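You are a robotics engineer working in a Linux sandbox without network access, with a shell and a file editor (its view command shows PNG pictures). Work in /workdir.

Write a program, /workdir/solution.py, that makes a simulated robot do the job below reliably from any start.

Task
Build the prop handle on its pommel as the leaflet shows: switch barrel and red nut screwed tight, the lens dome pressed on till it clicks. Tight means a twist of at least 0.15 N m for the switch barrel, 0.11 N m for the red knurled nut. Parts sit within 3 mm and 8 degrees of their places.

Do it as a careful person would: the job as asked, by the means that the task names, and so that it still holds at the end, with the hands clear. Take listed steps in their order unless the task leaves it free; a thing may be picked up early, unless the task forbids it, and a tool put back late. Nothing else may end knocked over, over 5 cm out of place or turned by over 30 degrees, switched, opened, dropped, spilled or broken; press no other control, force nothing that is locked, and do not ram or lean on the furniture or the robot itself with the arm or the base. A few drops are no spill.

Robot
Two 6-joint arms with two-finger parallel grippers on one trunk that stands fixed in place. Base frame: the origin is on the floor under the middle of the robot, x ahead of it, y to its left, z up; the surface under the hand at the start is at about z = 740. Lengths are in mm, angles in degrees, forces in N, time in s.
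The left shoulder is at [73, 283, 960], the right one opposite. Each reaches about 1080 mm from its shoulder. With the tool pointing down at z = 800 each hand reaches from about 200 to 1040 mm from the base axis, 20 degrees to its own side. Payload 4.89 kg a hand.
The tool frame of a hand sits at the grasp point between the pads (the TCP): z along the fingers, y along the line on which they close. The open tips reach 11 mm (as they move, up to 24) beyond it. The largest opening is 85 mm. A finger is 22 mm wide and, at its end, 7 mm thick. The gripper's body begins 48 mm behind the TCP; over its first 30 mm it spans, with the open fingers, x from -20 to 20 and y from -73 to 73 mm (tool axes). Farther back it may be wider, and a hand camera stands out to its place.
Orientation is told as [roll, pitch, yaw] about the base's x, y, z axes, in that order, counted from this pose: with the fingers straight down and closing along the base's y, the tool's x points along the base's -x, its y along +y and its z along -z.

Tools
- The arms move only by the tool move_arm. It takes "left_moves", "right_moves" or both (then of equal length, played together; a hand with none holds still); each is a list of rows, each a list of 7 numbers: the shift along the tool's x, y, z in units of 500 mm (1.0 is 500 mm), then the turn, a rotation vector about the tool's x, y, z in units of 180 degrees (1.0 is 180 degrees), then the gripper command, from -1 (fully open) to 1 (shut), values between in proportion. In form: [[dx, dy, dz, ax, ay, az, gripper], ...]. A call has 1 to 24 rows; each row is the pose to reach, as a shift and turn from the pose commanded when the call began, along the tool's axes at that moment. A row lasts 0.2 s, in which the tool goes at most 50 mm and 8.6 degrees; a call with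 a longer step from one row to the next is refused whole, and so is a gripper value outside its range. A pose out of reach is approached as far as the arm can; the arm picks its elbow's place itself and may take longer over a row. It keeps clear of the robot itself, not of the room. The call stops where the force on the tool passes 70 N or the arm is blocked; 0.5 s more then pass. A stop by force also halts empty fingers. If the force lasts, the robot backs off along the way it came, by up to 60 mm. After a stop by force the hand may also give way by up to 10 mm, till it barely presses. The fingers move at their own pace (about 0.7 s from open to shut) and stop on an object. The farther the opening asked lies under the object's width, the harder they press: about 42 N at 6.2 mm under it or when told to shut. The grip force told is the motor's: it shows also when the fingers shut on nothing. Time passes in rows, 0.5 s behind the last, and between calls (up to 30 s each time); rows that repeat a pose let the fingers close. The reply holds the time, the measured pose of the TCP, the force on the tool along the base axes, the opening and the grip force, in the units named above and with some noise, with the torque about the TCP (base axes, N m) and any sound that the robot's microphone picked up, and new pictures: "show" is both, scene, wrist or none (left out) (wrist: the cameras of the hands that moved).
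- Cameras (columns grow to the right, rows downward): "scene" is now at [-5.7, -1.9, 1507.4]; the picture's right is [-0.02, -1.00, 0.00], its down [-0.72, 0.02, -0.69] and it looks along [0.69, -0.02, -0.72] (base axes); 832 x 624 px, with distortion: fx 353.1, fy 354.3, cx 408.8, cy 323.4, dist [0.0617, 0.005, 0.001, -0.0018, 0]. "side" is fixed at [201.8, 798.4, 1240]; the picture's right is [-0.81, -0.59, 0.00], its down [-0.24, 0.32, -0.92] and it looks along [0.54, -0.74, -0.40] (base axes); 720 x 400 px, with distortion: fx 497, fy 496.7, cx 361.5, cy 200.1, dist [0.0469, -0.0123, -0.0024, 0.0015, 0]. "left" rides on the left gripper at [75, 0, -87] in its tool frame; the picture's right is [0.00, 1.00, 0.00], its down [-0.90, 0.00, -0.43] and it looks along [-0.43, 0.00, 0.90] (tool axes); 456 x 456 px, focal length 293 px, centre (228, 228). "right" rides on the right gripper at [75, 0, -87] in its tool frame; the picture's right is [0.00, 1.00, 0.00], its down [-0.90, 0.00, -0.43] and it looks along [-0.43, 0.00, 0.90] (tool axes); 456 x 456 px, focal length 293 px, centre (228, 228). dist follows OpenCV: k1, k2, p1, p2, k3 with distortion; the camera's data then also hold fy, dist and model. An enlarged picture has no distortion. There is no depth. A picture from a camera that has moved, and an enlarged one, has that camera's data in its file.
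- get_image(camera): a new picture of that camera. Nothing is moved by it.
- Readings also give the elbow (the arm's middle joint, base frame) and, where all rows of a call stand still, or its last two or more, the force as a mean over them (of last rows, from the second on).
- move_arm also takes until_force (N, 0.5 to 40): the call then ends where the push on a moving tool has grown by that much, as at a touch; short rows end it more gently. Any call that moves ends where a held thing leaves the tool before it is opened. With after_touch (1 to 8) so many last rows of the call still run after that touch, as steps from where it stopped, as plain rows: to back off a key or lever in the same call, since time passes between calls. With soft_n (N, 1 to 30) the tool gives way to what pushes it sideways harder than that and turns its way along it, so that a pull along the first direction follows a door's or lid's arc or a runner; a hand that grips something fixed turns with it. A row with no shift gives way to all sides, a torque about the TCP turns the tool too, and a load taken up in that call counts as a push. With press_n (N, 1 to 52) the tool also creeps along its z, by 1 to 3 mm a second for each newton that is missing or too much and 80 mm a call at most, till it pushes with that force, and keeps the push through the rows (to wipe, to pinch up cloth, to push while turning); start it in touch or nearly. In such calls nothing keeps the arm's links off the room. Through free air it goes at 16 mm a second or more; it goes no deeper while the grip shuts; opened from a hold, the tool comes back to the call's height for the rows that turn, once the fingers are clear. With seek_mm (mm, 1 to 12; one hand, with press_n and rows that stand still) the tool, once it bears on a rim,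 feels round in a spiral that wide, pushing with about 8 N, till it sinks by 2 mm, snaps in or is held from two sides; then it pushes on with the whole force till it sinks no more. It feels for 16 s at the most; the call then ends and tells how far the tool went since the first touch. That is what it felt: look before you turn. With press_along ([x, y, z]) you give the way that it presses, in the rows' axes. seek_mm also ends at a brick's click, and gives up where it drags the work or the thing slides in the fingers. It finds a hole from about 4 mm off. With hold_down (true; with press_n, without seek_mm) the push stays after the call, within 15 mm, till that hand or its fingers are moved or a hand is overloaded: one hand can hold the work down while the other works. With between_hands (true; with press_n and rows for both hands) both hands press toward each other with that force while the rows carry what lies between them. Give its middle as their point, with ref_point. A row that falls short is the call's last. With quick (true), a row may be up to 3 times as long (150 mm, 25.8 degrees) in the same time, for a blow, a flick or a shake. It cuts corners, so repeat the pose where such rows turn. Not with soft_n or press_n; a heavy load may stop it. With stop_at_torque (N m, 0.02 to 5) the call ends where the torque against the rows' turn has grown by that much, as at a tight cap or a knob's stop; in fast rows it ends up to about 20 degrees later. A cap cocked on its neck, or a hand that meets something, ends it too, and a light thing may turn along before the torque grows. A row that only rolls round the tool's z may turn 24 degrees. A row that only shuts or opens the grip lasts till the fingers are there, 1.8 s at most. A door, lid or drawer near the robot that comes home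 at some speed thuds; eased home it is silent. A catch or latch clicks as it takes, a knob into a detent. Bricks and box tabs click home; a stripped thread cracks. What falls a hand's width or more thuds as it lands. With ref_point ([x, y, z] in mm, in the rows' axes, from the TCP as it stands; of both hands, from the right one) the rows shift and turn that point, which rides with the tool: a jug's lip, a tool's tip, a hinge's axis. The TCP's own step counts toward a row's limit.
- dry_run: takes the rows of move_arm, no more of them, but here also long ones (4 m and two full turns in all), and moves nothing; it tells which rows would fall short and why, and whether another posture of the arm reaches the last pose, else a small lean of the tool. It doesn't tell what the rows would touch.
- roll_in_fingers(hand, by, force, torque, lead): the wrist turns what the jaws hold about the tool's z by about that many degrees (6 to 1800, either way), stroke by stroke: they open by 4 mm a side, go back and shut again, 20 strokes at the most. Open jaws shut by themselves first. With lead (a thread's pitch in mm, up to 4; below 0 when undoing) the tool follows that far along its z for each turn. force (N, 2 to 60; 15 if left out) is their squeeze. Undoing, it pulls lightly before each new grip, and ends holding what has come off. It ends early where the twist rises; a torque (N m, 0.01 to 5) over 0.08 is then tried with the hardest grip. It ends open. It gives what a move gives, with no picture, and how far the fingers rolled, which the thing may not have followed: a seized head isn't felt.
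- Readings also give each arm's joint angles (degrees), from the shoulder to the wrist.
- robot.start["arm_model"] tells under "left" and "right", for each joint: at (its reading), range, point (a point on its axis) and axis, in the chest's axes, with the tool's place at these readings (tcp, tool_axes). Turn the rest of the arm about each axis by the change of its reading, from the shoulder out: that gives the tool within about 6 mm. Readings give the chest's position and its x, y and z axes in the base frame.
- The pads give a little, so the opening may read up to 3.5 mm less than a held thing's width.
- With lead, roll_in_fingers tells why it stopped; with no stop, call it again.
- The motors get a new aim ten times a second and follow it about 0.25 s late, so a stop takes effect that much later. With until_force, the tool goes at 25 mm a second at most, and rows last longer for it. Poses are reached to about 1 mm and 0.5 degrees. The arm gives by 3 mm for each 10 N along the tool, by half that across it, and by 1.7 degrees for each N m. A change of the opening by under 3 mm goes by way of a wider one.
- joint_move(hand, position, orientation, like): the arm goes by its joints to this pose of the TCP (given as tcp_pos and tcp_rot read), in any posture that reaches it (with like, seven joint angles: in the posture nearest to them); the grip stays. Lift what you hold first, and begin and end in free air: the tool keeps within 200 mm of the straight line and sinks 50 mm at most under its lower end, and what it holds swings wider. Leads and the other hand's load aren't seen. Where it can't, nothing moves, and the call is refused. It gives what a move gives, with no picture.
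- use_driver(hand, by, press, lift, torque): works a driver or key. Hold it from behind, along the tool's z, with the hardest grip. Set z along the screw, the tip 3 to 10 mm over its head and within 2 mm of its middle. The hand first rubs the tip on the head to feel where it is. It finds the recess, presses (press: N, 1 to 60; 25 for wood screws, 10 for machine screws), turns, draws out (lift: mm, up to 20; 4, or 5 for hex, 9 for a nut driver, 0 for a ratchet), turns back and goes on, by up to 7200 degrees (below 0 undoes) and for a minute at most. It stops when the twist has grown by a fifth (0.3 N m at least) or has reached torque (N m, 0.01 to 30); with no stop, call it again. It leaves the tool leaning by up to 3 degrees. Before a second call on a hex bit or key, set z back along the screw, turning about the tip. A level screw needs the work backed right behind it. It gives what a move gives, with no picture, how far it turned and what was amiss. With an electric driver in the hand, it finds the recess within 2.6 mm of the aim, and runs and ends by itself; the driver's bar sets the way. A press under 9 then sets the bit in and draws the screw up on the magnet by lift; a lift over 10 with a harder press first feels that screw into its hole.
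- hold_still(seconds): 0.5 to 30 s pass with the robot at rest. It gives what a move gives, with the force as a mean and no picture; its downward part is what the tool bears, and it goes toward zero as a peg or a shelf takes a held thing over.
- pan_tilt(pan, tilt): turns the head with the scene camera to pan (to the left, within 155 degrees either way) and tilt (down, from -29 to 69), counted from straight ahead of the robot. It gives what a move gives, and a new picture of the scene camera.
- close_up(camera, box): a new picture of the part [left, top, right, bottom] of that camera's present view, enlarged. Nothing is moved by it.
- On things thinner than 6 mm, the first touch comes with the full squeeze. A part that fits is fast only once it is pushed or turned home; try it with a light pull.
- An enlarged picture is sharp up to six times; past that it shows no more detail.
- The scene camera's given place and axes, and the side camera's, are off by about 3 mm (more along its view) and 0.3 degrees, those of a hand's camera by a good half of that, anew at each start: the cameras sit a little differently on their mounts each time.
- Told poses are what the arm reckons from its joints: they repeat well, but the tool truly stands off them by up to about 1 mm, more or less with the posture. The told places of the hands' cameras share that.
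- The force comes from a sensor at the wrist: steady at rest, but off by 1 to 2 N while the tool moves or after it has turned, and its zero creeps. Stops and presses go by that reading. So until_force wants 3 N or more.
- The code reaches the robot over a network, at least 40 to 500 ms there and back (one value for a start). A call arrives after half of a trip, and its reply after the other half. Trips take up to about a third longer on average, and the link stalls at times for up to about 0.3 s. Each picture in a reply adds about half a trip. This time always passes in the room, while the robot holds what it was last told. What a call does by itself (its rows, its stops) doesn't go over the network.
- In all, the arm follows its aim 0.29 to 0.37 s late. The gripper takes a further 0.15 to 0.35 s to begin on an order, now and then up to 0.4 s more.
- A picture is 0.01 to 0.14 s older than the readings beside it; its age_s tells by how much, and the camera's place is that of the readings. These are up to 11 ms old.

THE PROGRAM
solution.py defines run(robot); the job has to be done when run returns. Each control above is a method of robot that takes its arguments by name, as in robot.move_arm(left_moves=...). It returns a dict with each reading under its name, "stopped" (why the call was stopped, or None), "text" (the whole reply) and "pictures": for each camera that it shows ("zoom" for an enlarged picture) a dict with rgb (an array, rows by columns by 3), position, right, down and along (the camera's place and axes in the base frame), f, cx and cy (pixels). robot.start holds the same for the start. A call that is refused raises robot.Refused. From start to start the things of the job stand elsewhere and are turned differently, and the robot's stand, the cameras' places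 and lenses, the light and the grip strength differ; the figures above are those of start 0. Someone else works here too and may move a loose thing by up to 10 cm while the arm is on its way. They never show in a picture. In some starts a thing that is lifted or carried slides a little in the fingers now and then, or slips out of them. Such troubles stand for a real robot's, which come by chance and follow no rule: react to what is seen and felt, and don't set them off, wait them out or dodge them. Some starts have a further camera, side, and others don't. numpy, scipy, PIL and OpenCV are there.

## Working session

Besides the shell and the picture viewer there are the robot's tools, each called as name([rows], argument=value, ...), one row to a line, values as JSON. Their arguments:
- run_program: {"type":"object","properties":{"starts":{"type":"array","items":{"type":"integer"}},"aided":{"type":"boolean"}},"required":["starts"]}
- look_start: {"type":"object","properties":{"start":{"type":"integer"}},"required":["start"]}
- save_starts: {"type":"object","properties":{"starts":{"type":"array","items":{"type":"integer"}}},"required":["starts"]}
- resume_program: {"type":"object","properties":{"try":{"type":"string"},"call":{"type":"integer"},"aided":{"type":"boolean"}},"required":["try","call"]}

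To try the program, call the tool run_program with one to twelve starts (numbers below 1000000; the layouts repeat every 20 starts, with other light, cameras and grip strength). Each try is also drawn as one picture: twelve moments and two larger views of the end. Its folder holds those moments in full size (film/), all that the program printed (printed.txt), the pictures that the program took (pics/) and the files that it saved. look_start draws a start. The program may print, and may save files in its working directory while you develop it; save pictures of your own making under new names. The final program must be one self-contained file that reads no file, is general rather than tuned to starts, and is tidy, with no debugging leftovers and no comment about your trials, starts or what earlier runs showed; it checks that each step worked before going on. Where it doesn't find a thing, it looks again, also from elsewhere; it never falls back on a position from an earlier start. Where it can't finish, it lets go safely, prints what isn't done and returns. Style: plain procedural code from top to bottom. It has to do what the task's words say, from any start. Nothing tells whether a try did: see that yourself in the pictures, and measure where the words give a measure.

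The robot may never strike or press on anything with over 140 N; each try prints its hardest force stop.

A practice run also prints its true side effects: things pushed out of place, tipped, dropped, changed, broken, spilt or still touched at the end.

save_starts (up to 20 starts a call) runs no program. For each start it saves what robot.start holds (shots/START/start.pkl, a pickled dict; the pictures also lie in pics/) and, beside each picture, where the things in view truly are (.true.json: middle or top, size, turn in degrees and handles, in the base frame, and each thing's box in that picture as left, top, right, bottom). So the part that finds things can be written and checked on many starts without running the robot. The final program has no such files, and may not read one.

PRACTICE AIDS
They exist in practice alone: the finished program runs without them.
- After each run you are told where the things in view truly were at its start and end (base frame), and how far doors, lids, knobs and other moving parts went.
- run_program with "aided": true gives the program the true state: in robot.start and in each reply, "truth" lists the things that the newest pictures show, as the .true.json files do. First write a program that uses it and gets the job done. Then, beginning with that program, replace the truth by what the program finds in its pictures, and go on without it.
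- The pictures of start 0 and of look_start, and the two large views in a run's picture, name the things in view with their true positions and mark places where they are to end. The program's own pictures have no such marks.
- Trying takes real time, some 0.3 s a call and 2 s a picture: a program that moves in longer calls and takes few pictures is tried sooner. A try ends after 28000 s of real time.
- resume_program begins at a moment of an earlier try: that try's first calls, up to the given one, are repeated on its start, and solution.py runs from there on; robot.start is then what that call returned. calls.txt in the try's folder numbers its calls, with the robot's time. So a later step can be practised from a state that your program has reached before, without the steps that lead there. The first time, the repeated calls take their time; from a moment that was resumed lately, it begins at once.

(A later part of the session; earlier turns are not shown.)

```bash
cd /workdir && cat src/c_motion.py
```

```text
# ---------------------------------------------------------------- arms and clearance

def posture(hand, poses):
    """Where the arm's joints lie for tool poses, its wrist angles, and whether it gets there."""
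    shoulder = np.array([60, 420 * SIDE[hand], 960])
    fingers = poses[..., :3, 2]
    wrist = place(poses) - 242 * fingers
    x, y, _ = np.moveaxis(wrist - shoulder, -1, 0)
    heading = np.arctan2(y, x) + SIDE[hand] * np.arcsin(134 / np.maximum(np.hypot(x, y), 135))
    ahead = np.stack([np.cos(heading), np.sin(heading), 0 * heading], -1)
    left = np.cross(Z, ahead)
    link = unit(np.cross(fingers, left))
    knuckle = wrist - 100 * link
    forearm_end = knuckle + 134 * SIDE[hand] * left
    span = norm(forearm_end - shoulder, axis=-1, keepdims=True)
    towards = unit(forearm_end - shoulder)
    along = (span ** 2 + 425 ** 2 - 392 ** 2) / (2 * span)
    elbow = shoulder + along * towards + np.sqrt(np.maximum(425 ** 2 - along ** 2, 0)) * np.cross(towards, left)
    pitch = np.arctan2(link[..., 2], (link * ahead).sum(-1))
    swing = np.arcsin(np.clip((fingers * left).sum(-1), -1, 1))
    roll = np.arctan2((link * poses[..., :3, 1]).sum(-1), -(link * poses[..., :3, 0]).sum(-1))
    angles = np.degrees(np.stack([heading, pitch, swing, roll], -1))
    reached = (span[..., 0] < 809) & ((towards * ahead).sum(-1) * span[..., 0] > 150) & (span[..., 0] > 230)
    reached &= (np.abs(angles) < (80, 110, 68, 170)).all(-1)
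    return dict(joints=(place(poses) - 135 * fingers, wrist, knuckle, forearm_end, elbow),
                angles=angles, reached=reached)


def fingertip(gap):
    """How far the fingertips reach beyond the TCP at an opening."""
    return np.sqrt(57.15 ** 2 - (gap / 2 - 5) ** 2) - 32.55


def hand_spheres(narrow, wide):
    """Rows [x, y, z, radius] in the tool frame that cover the hand as it moves between two openings."""
    tip, across = fingertip(narrow), np.linspace(-11, 11, 5)
    half = [*product(across, (narrow / 2, wide / 2 + 7), [tip], [0]),
            *product((-8, 0, 8), [wide / 2 + 4], tip - np.array([4, 12, 21, 30]), [3.5]),
            *product((-9, 9), (wide / 2 + 11, wide / 2 + 22), [tip - 48], [11]),
            *product((-10, 10), (7, 24, 44, 62), [-57], [10]),
            (0, 16, -76, 25), (0, 48, -76, 25), (0, 20, -102, 38)]
    fittings = [(81, 0, -100, 26), (52, 0, -112, 18), (-40, 0, -152, 10), *product([-43], (-9, 9), (-91, -110), [16])]
    return np.vstack([half, np.multiply(half, (1, -1, 1, 1)), fittings])


def arm_spheres(joints):
    """Centres and radii of spheres that cover the arm from the hand to the elbow."""
    links = zip(joints, joints[1:], (3, 2, 2, 6), (44, 64, 64, 62), (64, 64, 64, 62))
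    spheres = [(a + s * (b - a), first + s * s * (last - first))
               for a, b, count, first, last in links for s in np.arange(count) / count]
    return np.stack([centre for centre, _ in spheres], -2), np.array([radius for _, radius in spheres])


def obstacles(hand, margin=1.0, without=None):
    """Everything that a hand has to keep off, grown by how unsure its place is."""
    board, tip = world["board"], rod_tip()
    solids = [box(board, (-2000, -2000, -500), (2000, 2000, 1.2)),
              box(board, (BOARD_X[0] - margin, -BOARD_Y - margin, -500),
                  (BOARD_X[1] + margin, BOARD_Y + margin, BOARD_TOP + 1.2)),
              cylinder(board, 45 + 2 * margin, 0, HOLDER_TOP + 2),
              cylinder(frame(tip), ROD_RADIUS + 2, board[2, 3] - tip[2], 2),
              box(board, (-2000, TABLE_Y + 40, 0), (2000, 2000, 2000)),
              box(board, (-2000, -2000, 0), (2000, -TABLE_Y - 40, 2000))]
    if "leaflet" in world:
        slope, half = world["leaflet"] @ frame(axes=about(Y, LEAFLET_LEAN)), LEAFLET_WIDTH / 2 + 8 * margin
        solids.append(box(slope, (-8 * margin, -half, -20), (300, half, LEAFLET_HEIGHT + 10)))
    for kind, pose in world["built"]:
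        solids += part_solids(kind, pose, 0.3) if pose is not without else []
    for part in world["loose"]:
        solids += part_solids(part["kind"], part["pose"], 4 * margin) if part["pose"] is not without else []
    parked = parking(other(hand))
    centres, radii = arm_spheres(posture(other(hand), parked)["joints"])
    solids += [cylinder(frame(centre), radius, -radius, radius) for centre, radius in zip(centres[1::2], radii[1::2])]
    return solids + [cylinder(parked, 100, -130, 30)]


def clearance(hand, poses, spheres, solids):
    """The room between the arm and the solids at each tool pose; far below zero where the pose is out of reach."""
    arm = posture(hand, poses)
    reached = arm["reached"]
    centres, radii = arm_spheres([joint[reached] for joint in arm["joints"]])
    centres = np.concatenate([apply(poses[reached], spheres[:, :3]), centres], -2)
    room = np.full(reached.shape, -100.0)
    room[reached] = (distance(centres, solids) - np.append(spheres[:, 3], radii)).min(-1)
    return room


def effort(hand, poses):
    """How far the hand has to go to each pose, and how awkward the arm is there."""
    angles, now = posture(hand, poses)["angles"], tool(hand)
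    heading, pitch, swing, roll = angles.T
    journey = norm(angles - posture(hand, now)["angles"], axis=1) / 80 + norm(place(poses - now), axis=1) / 900
    return journey + (heading / 45) ** 2 + (np.hypot(pitch, swing) / 45) ** 4 + (roll / 130) ** 2


# ---------------------------------------------------------------- moving

def other(hand):
    return "left" if hand == "right" else "right"


def reading(hand, name):
    return np.array(rig["reply"][f"{hand}_{name}"], float)


def tool(hand):
    axes = Rotation.from_euler("xyz", reading(hand, "tcp_rot"), degrees=True).as_matrix() @ DOWN
    return frame(reading(hand, "tcp_pos"), axes)


def wrist_roll(hand, poses):
    return posture(hand, poses)["angles"][..., 3]


def way(hand, start, goal, step=45, swivel=8):
    """Poses along a straight line, with the wrist turning the way that stays inside its range."""
    first, last = posture(hand, np.array([start, goal]))["angles"]
    count = max(1, int(np.ceil(norm(place(goal - start)) / step)))
    while True:
        share = np.linspace(0, 1, count + 1)[:, None]
        angles = first + share * (last - first)
        axes = Rotation.from_euler("ZYX", angles[:, :3] * (1, -1, 1), degrees=True).as_matrix()
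        poses = frame(place(start) + share * place(goal - start), axes @ DOWN @ about(Z, angles[:, 3]))
        widest = angle_between(poses[1:], poses[:-1]).max()
        if widest <= swivel:
            return poses[1:]
        count = int(np.ceil(count * widest / swivel))


def play(hand, poses, **options):
    """Takes the tool through the poses, one to a row. True unless it was stopped."""
    start = tool(hand)
    for first in range(0, len(poses), 24):
        batch = np.array(poses[first:first + 24])
        steps = inv(start) @ batch
        grip = np.full(len(steps), 1 - 2 * rig["gap"][hand] / OPEN)
        rows = np.column_stack([place(steps) / 500, Rotation.from_matrix(steps[:, :3, :3]).as_rotvec() / np.pi, grip])
        rig["reply"] = rig["robot"].move_arm(**{f"{hand}_moves": rows.round(9).tolist()}, **options)
        rig["heard"] += rig["reply"]["text"].partition("heard:")[2].partition("\n")[0]
        if rig["reply"]["stopped"]:
            return False
        start = batch[-1]
    return True


def move(hand, goal, step=45):
    """A straight move through free air that ends at rest. A hand that meets something goes back."""
    start = tool(hand)
    for _ in range(3):
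        if not play(hand, [*way(hand, tool(hand), goal, step), goal]):
            raise RuntimeError(f"the {hand} arm was stopped: {rig['reply']['stopped']}")
        if norm(reading(hand, "contact_force")) > 16:
            play(hand, way(hand, tool(hand), start, 20))
            raise RuntimeError(f"the {hand} hand has met something")
        if norm(place(tool(hand) - goal)) < 4 and angle_between(tool(hand), goal) < 2:
            return
    raise RuntimeError(f"the {hand} arm fell short")


def set_fingers(hand, gap):
    if gap != rig["gap"][hand]:
        rig["gap"][hand] = gap
        play(hand, [tool(hand)] * 2)


def feel(hand, goal, step=4, force=6):
    """A slow straight move that ends at a touch. Returns how far short of the goal it ended."""
    for _ in range(4):
        start = tool(hand)
        if play(hand, way(hand, start, goal, step), until_force=force):
            return 0
        if norm(place(tool(hand) - start)) < 1.5:
            break
        step = min(step, 1.5)
    return norm(place(goal - tool(hand)))


def parking(hand):
    return frame((480, 320 * SIDE[hand], 1290), DOWN)


def route(hand, goal):
    """The stops on a short way to a pose that keeps the arm and its load clear of everything."""
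    start, solids = tool(hand), obstacles(hand)
    gap = reading(hand, "finger_gap")
    spheres = hand_spheres(gap, gap)
    if hand in rig["held"]:
        kind, grip, _ = rig["held"][hand]
        spheres = np.vstack([spheres, (*place(grip), 30 if kind in FACING else PARTS[kind]["radius"] + 3)])
    stops = [start, goal, parking(hand)]
    heights = max(start[2, 3], goal[2, 3]), rod_tip()[2] + 60, rod_tip()[2] + 150
    for end, height, limit in product((start, goal), heights, (np.inf, rod_tip()[0] - 130)):
        stops.append(frame((min(end[0, 3], limit), end[1, 3], height), end[:3, :3]))
    stops = np.array(stops)
    angles = posture(hand, stops)["angles"][:, 1:]
    cost = 5 + np.hypot(norm(place(stops[:, None] - stops), axis=2) / 45, norm(angles[:, None] - angles, axis=2) / 8)
    tightest = {}
    while True:
        before, order = dijkstra(cost, indices=1, return_predecessors=True)[1], [0]
        while order[-1] != 1:
            order.append(before[order[-1]])
        legs = list(zip(order, order[1:]))
        if all(leg in tightest for leg in legs):
            break
        for a, b in set(legs) - set(tightest):
            room = clearance(hand, way(hand, stops[a], stops[b], 12, 4), spheres, solids)
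            tightest[a, b] = room.min()
            cost[b, a] += np.sum(np.maximum(20 - room, 0) ** 2) / 10 + 1000 * np.sum(room < 0)
    if min(tightest[leg] for leg in legs) < min(0, clearance(hand, stops[:2], spheres, solids).min() - 1):
        raise RuntimeError(f"the {hand} arm has no free way")
    return stops[order[1:]]


def travel(hand, goal):
    """Brings a hand to a pose from anywhere, once the other one is out of the way."""
    park(other(hand))
    for stop in route(hand, goal):
        move(hand, stop)


def park(hand):
    if norm(place(tool(hand) - parking(hand))) > 15:
        for stop in route(hand, parking(hand)):
            move(hand, stop)


# ---------------------------------------------------------------- cameras

CAMERA_MOUNT = frame((75, 0, -87.5), about(Y, -25.5) @ about(Z, 90))


def told_camera(picture):
    axes = np.column_stack([picture["right"], picture["down"], picture["along"]])
    return frame(picture["position"], Rotation.from_matrix(axes).as_matrix())


def open_fingers_outline(eye):
    strokes = [[(-11, 42.6, -25.2), (-11, 42.6, 7.8)], [(-8, 42.6, 10.8), (7, 42.6, 10.8)],
               [(11, 49, 6.8), (11, 49, -24.2)], [(11, 43.9, 6.8), (11, 43.9, -24.2)],
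               [(11, 43.6, 7.1), (11, 48.5, 7.1)], [(-11, 43.1, -26.25), (-11, 46.1, -26.25)],
               [(11, 44.5, -26.55), (11, 48.5, -26.55)], [(9.3, 9, -48), (9.3, 14, -48)]]
    steps = (1.2, 0.7, 1.2, 1.2, 0.4, 0.4, 0.4, 0.4)
    finger = np.vstack([lines(stroke, step) for stroke, step in zip(strokes, steps)])
    return np.vstack([finger, finger * (1, -1, 1, 1, -1, 1)])


def calibrate(hand):
    """Finds how a hand's camera really sits on it, from how it sees the open fingers."""
    picture = rig["robot"].get_image(camera=hand)["pictures"][hand]
    view = make_view(picture["rgb"], CAMERA_MOUNT, picture["f"], (picture["cx"], picture["cy"]))
    fingers, score = fit(open_fingers_outline, [view], frame(), (1.5, 1.5, 2, 0.2, 0.2, 0.2))
    if score > rig["lens"].get(hand, {}).get("score", -1):
        mount = inv(fingers) @ CAMERA_MOUNT if score > 0.5 else CAMERA_MOUNT
        rig["lens"][hand] = dict(camera=mount, f=view["f"], centre=view["centre"], score=score)


def hand_view(hand, points, margin):
    """An enlarged picture from a hand's camera that takes in these points, with a margin in mm."""
    lens, local = rig["lens"][hand], apply(inv(tool(hand)), np.reshape(points, (-1, 3)))
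    size, pixels = 2 * lens["centre"] + 1, project(lens, local)
    margin *= lens["f"] / max(apply(inv(lens["camera"]), local)[:, 2].mean(), 1)
    half = min(np.ptp(pixels, axis=0).max() / 2 + margin, size.min() / 2)
    middle = np.clip((pixels.min(0) + pixels.max(0)) / 2, half, size - half)
    window = np.append(middle - half, middle + half).tolist()
    picture = rig["robot"].close_up(camera=hand, box=window)["pictures"]["zoom"]
    steady = frame(place(tool(hand)), (told_camera(picture) @ inv(CAMERA_MOUNT))[:3, :3])
    return make_view(picture["rgb"], steady @ lens["camera"], picture["f"], (picture["cx"], picture["cy"]))


def scene_pixels(picture, points):
    """Where points lie in a plain picture of the scene camera, with its distortion."""
    points = apply(inv(told_camera(picture)), points)
    lens = np.array([[picture["f"], 0, picture["cx"]], [0, picture.get("fy", picture["f"]), picture["cy"]], [0, 0, 1]])
    distortion = np.array(picture.get("dist", np.zeros(5)), float)
    pixels = cv2.projectPoints(points.reshape(-1, 3), np.zeros(3), np.zeros(3), lens, distortion)[0]
    return pixels.reshape(points.shape[:-1] + (2,))


def scene_view(picture, points):
    """One enlarged view of the scene camera that takes in all these points, joined from close-ups."""
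    size = np.array(picture["rgb"].shape[1::-1])
    pixels = np.clip(scene_pixels(picture, points), 0, size)
    (left, top), (right, bottom) = pixels.min(0), pixels.max(0)
    width = min((bottom - top) * size[0] / size[1], right - left)
    tiles = [rig["robot"].close_up(camera="scene", box=np.array([x, top, x + width, bottom]).tolist())
             for x in np.linspace(left, right - width, int((right - left - width) / (0.95 * width) + 1.99))]
    tiles = [tile["pictures"]["zoom"] for tile in tiles]
    f = np.mean([tile["f"] for tile in tiles])
    corners = np.array([(np.multiply(k, tile["rgb"].shape[1::-1]) - (tile["cx"], tile["cy"])) * f / tile["f"]
                        for tile in tiles for k in (0, 1)])
    columns, rows = np.ptp(corners, axis=0).astype(int).tolist()
    rgb = np.zeros((rows, columns, 3), np.uint8)
    for tile, corner in zip(tiles, corners[::2] - corners.min(0)):
        scale = f / tile["f"]
        warp = np.column_stack([scale * np.eye(2), corner + (scale - 1) / 2])
        cv2.warpAffine(tile["rgb"], warp, (columns, rows), rgb, cv2.INTER_LINEAR, cv2.BORDER_TRANSPARENT)
    return make_view(rgb, told_camera(tiles[0]), f, -corners.min(0))
```

```bash
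cd /workdir && cat src/e_handle.py
```

```text
# ---------------------------------------------------------------- planning grasps

LOOKOUT = frame((-14, 0, -58))      # from a grasp back to where the hand looks at the part
SPARE_GAP = 16                      # how much wider than a part the fingers open
SELF_RIGHTING = 0, 48, -48, 60, -60, 66, -66, 72, -72   # leans from which a tapered part drops onto its foot


def holds(kind):
    """Tool poses in a part's frame that pinch it across its middle, and how awkward each is."""
    low, high = PARTS[kind]["band"]
    half, tip = min((high - low) / 2, 18), fingertip(width(kind))
    lean, middle, aside, depth = np.array(list(product(
        range(-132, 133, 12), {low + half, high - half}, range(-9, 10, 3), np.linspace(half - 1.5, -0.5, 4)))).T
    poses = raised(frame(axes=about(Y, lean) @ DOWN), middle) @ frame(np.outer(aside, X) + np.outer(depth - tip, Z))
    x, _, z = apply(inv(poses), np.outer(np.linspace(low, high, 50), Z)).T
    overlap = (high - low) * ((np.abs(x) < 10.5) & (z < tip) & (z > tip - 36)).mean(0)
    cost = np.abs(lean) / (25 if kind == BARREL else 12) + (aside / 6) ** 2 + (8 / np.maximum(overlap, 1)) ** 2
    spins = np.array([spin for spin in range(0, 360, 10) if kind != COLLAR or abs(wrap(2 * spin)) <= 120])
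    towards_lug = (wrap(2 * spins) / 60) ** 2 * (kind == COLLAR)
    poses = frame(axes=about(Z, spins))[:, None] @ poses[overlap > 2.8]
    return poses.reshape(-1, 4, 4), np.add.outer(towards_lug, cost[overlap > 2.8]).ravel()


def grasps(part, poses, cost, margin):
    """Yields the hands and tool poses that can take a loose part, the best first."""
    kind = part["kind"]
    spheres, own = hand_spheres(width(kind), width(kind) + SPARE_GAP), part_solids(kind, part["pose"], -0.6)
    hands = [hand for hand in SIDE if part["pose"][1, 3] * SIDE[hand] > -220]
    cost = {hand: cost + effort(hand, poses) + world["setbacks"] * rng.random(len(cost)) for hand in hands}
    limits = np.sort(np.concatenate([*cost.values()]))[::400]
    for low, high in zip(limits, [*limits[1:], np.inf]):
        found = []
        for hand in hands:
            batch = np.flatnonzero((cost[hand] >= low) & (cost[hand] < high))
            both = np.array([poses[batch], poses[batch] @ LOOKOUT])
            free = clearance(hand, both, spheres, obstacles(hand, margin, part["pose"]) + own).min(0) > 0
            room = clearance(hand, both[:, free], spheres, obstacles(hand, 3, part["pose"])).min(0)
            found += [(cost[hand][k] - min(r, 0) / 4, hand, k) for k, r in zip(batch[free], room)]
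        for _, hand, k in sorted(found):
            yield hand, poses[k]


def rod_places(kind):
    """The poses that a part may have as it sits just on the rod's tip."""
    yaws = [FACING[kind]] if kind in FACING else np.arange(0, 360, 10)
    return frame(rod_tip() + (PARTS[kind]["height"] / 2 - LEAD_IN.get(kind, 10)) * Z, about(Z, yaws))


def spare_places(kind, without=None):
    """Upright poses just over a few free places on the board that both hands reach."""
    grid = np.array(list(product(range(-145, 0, 20), range(-240, 241, 20), [BOARD_TOP + 4])))
    points, solids = apply(world["board"], grid), [cylinder(world["board"], 60, 0, ROD_TIP)]
    for part in world["loose"]:
        solids += part_solids(part["kind"], part["pose"]) if part["pose"] is not without else []
    room, chosen = np.minimum(distance(points, solids), 65), []
    for k in np.argsort(norm(grid[:, :2] - (-130, 0), axis=1) / 12 - room):
        if room[k] > room.max() - 20 and all(norm(points[k] - point) > 70 for point in chosen):
            chosen.append(points[k])
    middles = np.array(chosen[:3]) + PARTS[kind]["height"] / 2 * Z
    return frame(middles[:, None], about(Z, np.arange(0, 360, 15))).reshape(-1, 4, 4)


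def beside(kind, grip):
    """Where the rod's tip has to be, in the tool frame, to show clear of the held part."""
    return 10, PARTS[kind]["radius"] + 12, max(apply(grip, hull(kind))[:, 2].max(), 25) + 20


def plan_release(hand, kind, grip, places):
    """The handiest tool pose that brings a held part to one of these places; None if there is none."""
    on_rod = norm(place(places[0]) - rod_tip()) < 30
    spheres, pivot = hand_spheres(width(kind), width(kind) + SPARE_GAP), place(grip)
    for lean in SELF_RIGHTING if kind in (EMITTER, DOME) and not on_rod else [0]:
        poses = places @ inv(grip) @ frame(pivot, about(Y, lean)) @ frame(-pivot)
        foot, lowest = (apply(pose, hull(kind))[:, 2].min() for pose in (places[0], poses[0] @ grip))
        poses = raised(poses, foot - lowest)
        passed = [poses, raised(poses, 30 if on_rod else 50)]
        passed += list(viewpoints(poses[:, :3, :3], beside(kind, grip))) if on_rod else []
        poses = poses[clearance(hand, np.array(passed), spheres, obstacles(hand, 2)).min(0) > 0]
        if len(poses):
            return poses[effort(hand, poses).argmin()]
    return None


def plan_grasp(part):
    """A hand and a tool pose to take a part with, and whether it can go on the rod when held so; or None."""
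    kind = part["kind"]
    poses, cost = holds(kind)
    from_above = (tilt(poses) > 179) & (norm(place(poses)[:, :2], axis=1) < 1) & (np.abs(yaw(poses)) < 35)
    for worst, direct, margin in product((4, 10, np.inf), (True, False), (1, 0.3)):
        usable = (cost < worst) & (from_above & (tilt(part["pose"]) < 25) if direct and kind == BARREL else True)
        if not usable.any() or part.get("stood") and not direct:
            continue
        places, refused = rod_places(kind) if direct else spare_places(kind, part["pose"]), set()
        for hand, goal in grasps(part, part["pose"] @ poses[usable], cost[usable], margin):
            grip = inv(goal) @ part["pose"]
            alike = hand, *grip[:3, 0 if kind in FACING and direct else 2:].round(1).flat
            if alike not in refused and plan_release(hand, kind, grip, places) is not None:
                return hand, goal, direct
            refused.add(alike)
    return None


# ---------------------------------------------------------------- picking and placing

def approach(part):
    """Brings a hand up to a part, and looks at it until the planned grasp fits what is seen."""
    sure = False
    for looks in range(7):
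        plan = plan_grasp(part)
        if not plan and looks > 1:
            break
        hand, lookout = (plan[0], plan[1] @ LOOKOUT) if plan else vantage(place(part["pose"]), 130 + 40 * looks)
        set_fingers(hand, width(part["kind"]) + SPARE_GAP)
        there = norm(place(tool(hand) - lookout)) < 12 and angle_between(tool(hand), lookout) < 16
        if not (sure and there):
            travel(hand, lookout)
        if plan and sure and (there or looks > 3):
            return plan
        sure = look_at(hand, part)
    raise RuntimeError(f"neither hand can take the {part['kind']}")


def take_hold(hand, goal, size, gap=SHUT):
    """Goes in along the fingers and shuts them on something of this size."""
    opening, ready = rig["gap"][hand], goal @ frame(-40 * Z)
    move(hand, ready, 20)
    if feel(hand, goal) < 2.5:
        set_fingers(hand, gap)
        if holding(hand, size):
            return
    set_fingers(hand, opening)
    move(hand, ready, 15)
    raise RuntimeError(f"the {hand} hand missed its hold")


def pick(part):
    hand, goal, direct = approach(part)
    take_hold(hand, goal, width(part["kind"]))
    grip = inv(tool(hand)) @ part["pose"]
    rig["held"][hand] = part["kind"], frame(place(grip) * (1, 0, 1), grip[:3, :3]), goal
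    forget(part)
    move(hand, raised(goal, 45), 15)
    return hand, direct


def put_down(hand, goal):
    """Lowers the held part until it touches at about this tool pose, and lets go."""
    kind, grip, _ = rig["held"][hand]
    travel(hand, raised(goal, 45))
    if not feel(hand, raised(goal, 4)):
        feel(hand, raised(goal, -7), 1.5, 4)
    world["loose"].append(dict(kind=kind, pose=tool(hand) @ grip, score=2))
    let_go(hand)
    move(hand, tool(hand) @ frame(-45 * Z), 15)


def let_go(hand):
    set_fingers(hand, width(rig["held"].pop(hand)[0]) + SPARE_GAP)


def fetch(kind):
    """Picks a part up so that it can go on the rod. One that lies awkwardly is first stood on a free place."""
    while True:
        hand, direct = pick(locate(kind))
        if direct:
            return hand
        goal = plan_release(hand, kind, look_in_hand(hand), spare_places(kind))
        if goal is None:
            raise RuntimeError(f"there is no room to stand the {kind}")
        put_down(hand, goal)
        world["loose"][-1]["stood"] = True


def line_up(hand):
    """Holds the part just over the rod. Returns the tool pose at which its bore meets the tip."""
    kind, grip, _ = rig["held"][hand]
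    goal = plan_release(hand, kind, grip, rod_places(kind))
    if goal is None:
        raise RuntimeError(f"the {kind} cannot go on the rod as it is held")
    tip = sight(hand, rod_outline, frame(rod_tip()), goal[:3, :3], beside(kind, grip))
    grip = look_in_hand(hand)
    facing = about(Z, FACING.get(kind, yaw(goal @ grip)))
    mouth = frame(tip + PARTS[kind]["height"] / 2 * Z, facing) @ inv(grip)
    rise = mouth[2, 3] + 12 - tool(hand)[2, 3]
    if rise > 0:
        move(hand, raised(tool(hand), rise))
    move(hand, raised(mouth, 9), 15)
    move(hand, raised(mouth, 4), 3)
    return mouth


def enter_built(kind):
    seat = np.append(place(world["board"])[:2], stack_top() + PARTS[kind]["height"] / 2)
    world["built"].append((kind, frame(seat, about(Z, FACING.get(kind, 0)))))
    world["loose"] = [part for part in world["loose"] if part["kind"] in still_loose()]


def thread_on(hand):
    """Feels the held part onto the rod, lowers it as far as the hand can go, and lets go."""
    kind, rig["heard"] = rig["held"][hand][0], ""
    for attempt in range(3):
        mouth = line_up(hand)
        feel(hand, raised(mouth, -3 - LEAD_IN.get(kind, 7)), 1.5, 5)
        for seek in ({}, dict(seek_mm=3))[:attempt + 1]:
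            if mouth[2, 3] - tool(hand)[2, 3] < 4:
                play(hand, [tool(hand)] * 4, press_n=8, **seek)
        if mouth[2, 3] - tool(hand)[2, 3] >= 4:
            break
        move(hand, raised(mouth, 25), 10)
    else:
        raise RuntimeError(f"the {kind} does not go on the rod")
    if kind == BARREL:
        start_thread(hand)
    elif kind not in LEAD_IN:
        lower = raised(mouth, -np.arange(10, rod_tip()[2] - stack_top() - 1))
        room = clearance(hand, lower, hand_spheres(width(kind), width(kind) + SPARE_GAP), obstacles(hand))
        feel(hand, lower[np.cumprod(room[1:] > 1.5).sum()], 5, 8)
    enter_built(kind)
    let_go(hand)
    move(hand, raised(tool(hand), rod_tip()[2] + 45 - tool(hand)[2, 3]), 25)
```

```bash
cd /workdir && cat src/d_look.py src/f_fasten.py src/g_run.py
```

```text
# ---------------------------------------------------------------- looking round

def wood_spot(picture):
    """Roughly where the wooden holder stands on the table, by its colour."""
    xs, ys = np.mgrid[520:980:2, -300:300:2]
    grid = np.dstack([xs, ys, np.full(xs.shape, TABLE_HEIGHT + HOLDER_TOP)])
    colours = sample(picture["rgb"], scene_pixels(picture, grid)) + 1.0
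    colours /= np.median(colours, (0, 1))
    warmth = cv2.blur(np.clip(colours[..., 0] - colours[..., 2], 0, 0.6), (35, 35))
    return grid.reshape(-1, 3)[warmth.argmax()] - HOLDER_TOP * Z


def table_view():
    """The head's view of the whole table, and where it shows the board."""
    for pan, down in ((0, 46), (12, 52), (-12, 40)):
        picture = rig["robot"].pan_tilt(pan=pan, tilt=down)["pictures"]["scene"]
        guess = world["board"] if "board" in world else frame(wood_spot(picture))
        view = scene_view(picture, apply(guess, list(product((-300, 340), (-TABLE_Y, 0, TABLE_Y), [0]))))
        board, score = fit(board_outline, [view], guess, (10, 10, 4, 0.3, 0.3, 1.5), rounds=5, tries=120)
        if score > 0.35:
            return view, board
    raise RuntimeError("the board with the holder is not in sight")


def viewpoints(axes, offset):
    """Two tool poses, leaning back a little, that have the rod's tip at an offset to the one side and to the other."""
    at_tip = frame(rod_tip(), about(Y, -6) @ axes)
    return np.array([at_tip @ frame(np.multiply(offset, (-1, side, -1))) for side in (1, -1)])


def sight(hand, outline, guess, axes, offset=(12, 28, 50), slack=6):
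    """The place of something at the rod's tip, from two viewpoints. slack: how far the guess may be off."""
    views = []
    for go, pose in zip((travel, move), viewpoints(axes, offset)):
        go(hand, pose)
        views.append(hand_view(hand, apply(guess, outline(1000 * Z + X)[:, :3]), 8 + 1.3 * slack))
    found, score = search(outline, views, guess, slack)
    if score < 0.3:
        raise RuntimeError("the rod's tip is not in sight")
    return place(found)


def nearer_hand(point):
    return "left" if point[1] > 0 else "right"


def find_board():
    """Finds the board with the head, and then its exact place and height from the rod's tip."""
    rough = world["board"] = upright(table_view()[1])
    try:
        tip = sight(nearer_hand(rod_tip()), rod_outline, frame(rod_tip()), DOWN, (16, 30, 65), 18)
    finally:
        del world["board"]
    world["board"] = frame(tip - ROD_TIP * Z, rough[:3, :3])


def survey():
    """Looks over the whole table for the leaflet and the loose parts."""
    for hand in SIDE:
        park(hand)
    view, board = table_view()
    view["camera"] = world["board"] @ inv(board) @ view["camera"]
    if "leaflet" not in world:
        edges = lines(leaflet_corners() * (0.4, 1, 0.4), 4)
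        guesses = [world["board"] @ frame((185, y, 0)) for y in range(-150, 151, 50)]
        world["leaflet"] = best_of(fit(lambda eye: edges, [view], guess, (20, 25, 0, 0, 0, 5), rounds=5)
                                   for guess in guesses)[0]
    for part in world["loose"]:
        part["score"] = 0.35
    find_parts(view, still_loose())


def sightings_of(kind):
    return sorted((part for part in world["loose"] if part["kind"] == kind), key=lambda part: -part["score"])


def vantage(point, least):
    """A hand, and a free pose from which it sees a point from at least so far away."""
    spin, lean, back = np.array(list(product(range(0, 360, 30), (0, -20, -40), (least, least + 120)))).T
    poses = frame(point, about(Z, spin) @ about(Y, lean) @ DOWN) @ frame(np.outer(-back, Z))
    options = []
    for hand in SIDE:
        free = clearance(hand, poses, hand_spheres(SHUT, OPEN), obstacles(hand)) > 15
        options += [(cost, hand, k) for k, cost in enumerate(effort(hand, poses) + back / 100) if free[k]]
    _, hand, k = min(options, default=(0, nearer_hand(point), None))
    return hand, parking(hand) if k is None else poses[k]


def locate(kind):
    """The surest sighting of a loose part. If there is none, the head looks again, and then the hands search."""
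    if not sightings_of(kind):
        survey()
    for y, x in product((-130, -390, 130, 390), (120, -110, 330)):
        if sightings_of(kind):
            break
        point = apply(world["board"], (x, y, 0))
        hand, lookout = vantage(point, 300)
        set_fingers(hand, OPEN)
        travel(hand, lookout)
        find_parts(hand_view(hand, point, 170), [kind])
    if not sightings_of(kind):
        world["absent"] = []
        raise RuntimeError(f"no {kind} is in sight")
    return sightings_of(kind)[0]


def look_at(hand, part):
    """Measures a loose part from close by. False if it has to be seen from another side first."""
    kind, near = part["kind"], place(part["pose"])
    view = hand_view(hand, apply(part["pose"], hull(kind)), 32)
    pose, score = best_of(recognise(view, kind, near, slack) for slack in (10, 30))
    rivals = set(likely_kinds(view, place(pose), still_loose())) - {kind, BARREL} if kind != BARREL else []
    mistaken = any(recognise(view, rival, place(pose), 8)[1] > score + 0.03 for rival in rivals)
    if mistaken or score < (0.28 if kind == BARREL else 0.35):
        forget(part)
        world["absent"].append((kind, near))
        raise RuntimeError(f"the {kind} is not where it was seen")
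    part.update(pose=pose, score=1)
    if kind != BARREL:
        return True
    part["pose"], switch = find_marker(view, kind, pose)
    if switch < 0.3:
        x, y, _ = apply(inv(pose), place(view["camera"]))
        part["pose"] = pose @ frame(axes=about(Z, np.degrees(np.arctan2(y, x)) + 150))
    return switch >= 0.3 or tilt(pose) > 25


def forget(part):
    world["loose"] = [kept for kept in world["loose"] if kept is not part]


def look_in_hand(hand):
    """Measures how the held part sits in the fingers by now."""
    kind, grip, origin = rig["held"][hand]
    pose = tool(hand)
    view = hand_view(hand, apply(pose @ grip, hull(kind)), 16)
    outline, spin = partial(part_outline, kind, marker=kind in FACING), 3 if kind in FACING else 1
    (near, score), (far, far_score) = (
        fit(outline, [view], pose @ grip, (slide, 0.5, slide, 1, 2 * slide, spin), pose[:3, :3], 4, 60)
        for slide in (1, 4))
    if max(score, far_score) < 0.25 or not holding(hand, width(kind)):
        raise RuntimeError(f"the {kind} has slipped")
    rig["held"][hand] = kind, inv(pose) @ (far if far_score > score + 0.06 else near), origin
    return rig["held"][hand][1]


def holding(hand, size):
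    return abs(reading(hand, "finger_gap") - size + 0.5) < 2.5


def inspect(hand):
    """Checks that the newest part sits on the stack, and measures where its lug or switch points."""
    kind, pose = world["built"][-1]
    lookouts = frame(rod_tip() + 45 * Z, about(Z, (0, 70, -70, 140, -140)) @ about(Y, -20) @ DOWN) @ frame(-14 * X)
    seen = False
    for lookout in lookouts[clearance(hand, lookouts, hand_spheres(SHUT, OPEN), obstacles(hand)) > 5]:
        travel(hand, lookout)
        view = hand_view(hand, apply(pose, hull(kind)), 20)
        found, score = fit(partial(part_outline, kind), [view], pose, (1, 1, 2, 0.5, 0.5, 0), rounds=4)
        if score > 0.3 and norm(place(found - pose)) < 8:
            seen = True
            found, marker = find_marker(view, kind, found) if kind in FACING else (found, 1)
            if marker > 0.3:
                world["built"][-1] = kind, frame(place(pose), about(Z, yaw(found)))
                return found
    if not seen and kind not in LEAD_IN:
        world["built"].pop()
    raise RuntimeError(f"the {kind} does not show in its place")


# ---------------------------------------------------------------- fastening

DRAW_BACK = 70      # how far the fingers draw back from the stack, along their length


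def wind(hand, pose, centre, start, end, step, drop=0, **options):
    """Turns a tool pose clockwise about the rod, from one angle to another, sinking by so much on the way."""
    marks = np.linspace(0, 1, int(abs(end - start) / 165) + 2)
    for a, b in zip(marks, marks[1:]):
        share = np.linspace(a, b, int(abs((b - a) * (end - start)) / step) + 2)
        if not play(hand, raised(swung(pose, centre, share * (start - end) - start), -share * drop), **options):
            raise RuntimeError(f"the {hand} wrist was stopped: {rig['reply']['stopped']}")


def start_thread(hand):
    """Gives the held barrel its first turn under a light push, so that it stays on the rod."""
    play(hand, [tool(hand)] * 4, press_n=6)
    pose = tool(hand)
    wind(hand, pose, place(pose @ rig["held"][hand][1]), 0, 165 - wrist_roll(hand, pose), 8, press_n=6)


def twist(hand, centre):
    """The torque on the tool about the rod, against a clockwise turn."""
    lever = place(tool(hand)) - centre
    return (reading(hand, "ft_torque") + np.cross(lever / 1000, reading(hand, "contact_force")))[2]


def steady_twist(hand, centre):
    readings = []
    for _ in range(3):
        rig["reply"] = rig["robot"].hold_still(seconds=0.5)
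        readings.append(twist(hand, centre))
    return np.mean(readings)


def tighten(hand, kind, pose, centre, sweep):
    """Turns the part between the open fingers in small steps. True if its twist rose safely over the tight one.

    The sensor's zero creeps, so it is taken with open fingers both before and after.
    """
    opening, angle = rig["gap"][hand], 6
    wind(hand, pose, centre, 0, angle, 4)
    zero = steady_twist(hand, centre)
    while angle < sweep:
        set_fingers(hand, SHUT)
        last = peak = zero
        while angle < sweep and peak - zero < TIGHT[kind] + 0.11:
            wind(hand, pose, centre, angle, angle + 3, 4)
            angle, peak, last = angle + 3, max(peak, (last + twist(hand, centre)) / 2), twist(hand, centre)
        set_fingers(hand, opening)
        before, zero = zero, steady_twist(hand, centre)
        if peak - max(before, zero) > TIGHT[kind] + 0.04:
            return True
    return False


def run_down(hand, kind):
    """Spins the barrel or the nut down its thread from above, with a hold that slips once the part is seated.

    The open fingers stay round it; returns their pose.
    """
    if kind == BARREL:
        seat, over, squeeze = rod_tip(), -10, SHUT
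        seen = sight(hand, rod_outline, frame(seat + 2 * Z), DOWN)
    else:
        seat, over, squeeze = place(world["built"][-1][1]), fingertip(width(NUT)) - 2.5, width(NUT) - 3
        seen = sight(hand, partial(part_outline, NUT), frame(seat + 4 * Z), DOWN, (20, 28, 55))
    excess = max(seen[2] - seat[2], 0)
    strokes = min(int(excess / PITCH * 360 / 320 + 1.6), STROKES[kind])
    pose = frame(seen + over * Z, DOWN)
    pose = swung(pose, seen, wrist_roll(hand, pose))
    set_fingers(hand, width(kind) + 10)
    move(hand, raised(pose, 45))
    if feel(hand, pose) > 2.5:
        raise RuntimeError(f"the fingers do not get round the {kind}")
    for _ in range(strokes):
        wind(hand, pose, seen, wrist_roll(hand, tool(hand)), -160, 23)
        set_fingers(hand, squeeze)
        if not holding(hand, width(kind)):
            raise RuntimeError(f"the fingers have lost the {kind}")
        wind(hand, pose, seen, -160, 160, 18, excess / strokes)
        pose = raised(pose, -excess / strokes)
        held = twist(hand, seen)
        set_fingers(hand, width(kind) + 10)
        if held - twist(hand, seen) > TIGHT[kind]:
            break
    wind(hand, pose, seen, wrist_roll(hand, tool(hand)), 0, 23)
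    return pose


def plan_reach(sweep):
    """A hand, and a pose leaning in beside the rod, to turn the newest part clear of its lug or switch; or None."""
    kind, pose = world["built"][-1]
    size, spins = 2 * PARTS[kind]["radius"], np.add.outer((0, 180), (0, 12, -12, 24, -24)).flat
    spin, lean, depth = np.array(list(product(spins, (-30, 30, -36, 36, -42, 42), (3, 1.5)))).T
    goals = pose @ frame(axes=about(Z, spin) @ about(Y, lean) @ DOWN)
    goals = goals @ frame(np.outer(PARTS[kind]["height"] / 3 - 6 + depth - fingertip(size), Z))
    passed = np.array([swung(goals, place(pose), -angle) @ frame(-back * Z)
                       for back, angle in product((DRAW_BACK, 0), (0, sweep / 2, sweep))])
    options = []
    for hand in SIDE:
        room = clearance(hand, passed, hand_spheres(size, size + SPARE_GAP), obstacles(hand, 2, pose)).min(0)
        costs = effort(hand, goals) + (wrap(2 * spin) / 40) ** 2 - depth
        options += [(cost, hand, k) for k, cost in enumerate(costs) if room[k] > 0.5]
    return next(((hand, goals[k]) for _, hand, k in sorted(options)), None)


def reach_in(sweep):
    """Brings open fingers round the newest part from the side."""
    kind, plan = world["built"][-1][0], plan_reach(sweep)
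    if not plan:
        raise RuntimeError(f"neither hand gets at the {kind}")
    hand, goal = plan
    set_fingers(hand, 2 * PARTS[kind]["radius"] + SPARE_GAP)
    travel(hand, goal @ frame(-DRAW_BACK * Z))
    if feel(hand, goal, 5) > 2.5:
        draw_back(hand)
        raise RuntimeError(f"the fingers do not get round the {kind}")
    return plan


def draw_back(hand):
    move(hand, tool(hand) @ frame(-DRAW_BACK * Z), 25)


def screw_tight(kind):
    for _ in range(3):
        hand = nearer_hand(rod_tip())
        pose = run_down(hand, kind)
        tight = kind == NUT and tighten(hand, kind, pose, place(pose), 60)
        move(hand, raised(tool(hand), 50), 25)
        seated = inspect(hand)
        if kind == BARREL:
            hand, pose = reach_in(45)
            tight = tighten(hand, kind, pose, place(seated), 45)
            draw_back(hand)
        if tight:
            return
    raise RuntimeError(f"the {kind} does not get tight")


def aim_lug(hand):
    """Checks the collar's lug, and turns the collar where it points astray."""
    for _ in range(5):
        pose = inspect(hand)
        error = np.clip(wrap(yaw(pose) - FACING[COLLAR]), -60, 60)
        if abs(error) < 3.5 or abs(error) < 5.5 and not plan_reach(error):
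            return
        hand, goal = reach_in(error)
        set_fingers(hand, SHUT)
        wind(hand, goal, place(pose), 0, error, 3)
        set_fingers(hand, width(COLLAR) + SPARE_GAP)
        draw_back(hand)
    raise RuntimeError("the collar's lug points astray")


def press_dome(hand):
    """Presses on the dome with the shut fingertips, harder each time, until it clicks."""
    guess = raised(world["built"][-1][1], 2)
    middle = sight(hand, partial(part_outline, DOME), guess, DOWN, (16, 28, 55))
    touch = frame(middle + (PARTS[DOME]["height"] / 2 + fingertip(SHUT)) * Z, DOWN)
    set_fingers(hand, SHUT)
    move(hand, raised(touch, 8), 15)
    feel(hand, raised(touch, -4), 1.5, 5)
    for force in (20, 30, 40, 50):
        if not clicked():
            play(hand, [tool(hand)] * 6, press_n=force)
    move(hand, raised(touch, 50), 15)
    if not clicked():
        raise RuntimeError("the lens dome did not click")


def clicked():
    return "snap" in rig["heard"] or "click" in rig["heard"]


# ---------------------------------------------------------------- the job

def build(kind):
    """Puts the next part on, unless it is on already, and makes sure that it sits as it should."""
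    hand = nearer_hand(rod_tip())
    if len(world["built"]) == world["done"]:
        hand = fetch(kind)
        thread_on(hand)
    if kind == DOME and not clicked():
        press_dome(hand)
    if kind in TIGHT:
        screw_tight(kind)
    elif kind == COLLAR:
        aim_lug(hand)
    else:
        inspect(hand)


def clear_hands():
    """Puts back what a hand still holds, opens the fingers and takes both hands out of the way."""
    for hand, (kind, grip, origin) in list(rig["held"].items()):
        if reading(hand, "finger_gap") > 3:
            put_down(hand, origin)
            continue
        if norm((place(tool(hand) @ grip) - rod_tip())[:2]) < 8 and kind not in LEAD_IN:
            enter_built(kind)
        let_go(hand)
    for hand in SIDE:
        if reading(hand, "gripper_force") > 5:
            set_fingers(hand, min(reading(hand, "finger_gap") + SPARE_GAP, OPEN))
        park(hand)


def run(robot):
    rig.update(robot=robot, reply=robot.start, gap=dict.fromkeys(SIDE, OPEN), lens={}, held={}, heard="")
    world.clear()
    world.update(built=[], loose=[], absent=[], done=0, setbacks=0)
    surveyed = False
    while world["done"] < len(ORDER) and world["setbacks"] < 8:
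        try:
            if "board" not in world:
                for hand in SIDE:
                    calibrate(hand)
                    move(hand, parking(hand))
                    calibrate(hand)
                find_board()
            if not surveyed:
                clear_hands()
                survey()
                surveyed = True
            build(ORDER[world["done"]])
            world.update(absent=[], done=world["done"] + 1, setbacks=0)
        except (RuntimeError, robot.Refused) as trouble:
            print(f"At the {ORDER[world['done']]}: {trouble}.")
            world["setbacks"] += 1
            surveyed = False
    try:
        if "board" in world:
            clear_hands()
    except (RuntimeError, robot.Refused) as trouble:
        print(f"The hands are not clear: {trouble}.")
    missing = ORDER[world["done"]:]
    print("Not done: " + ", ".join(missing) + "." if missing else "The prop handle is built.")
```

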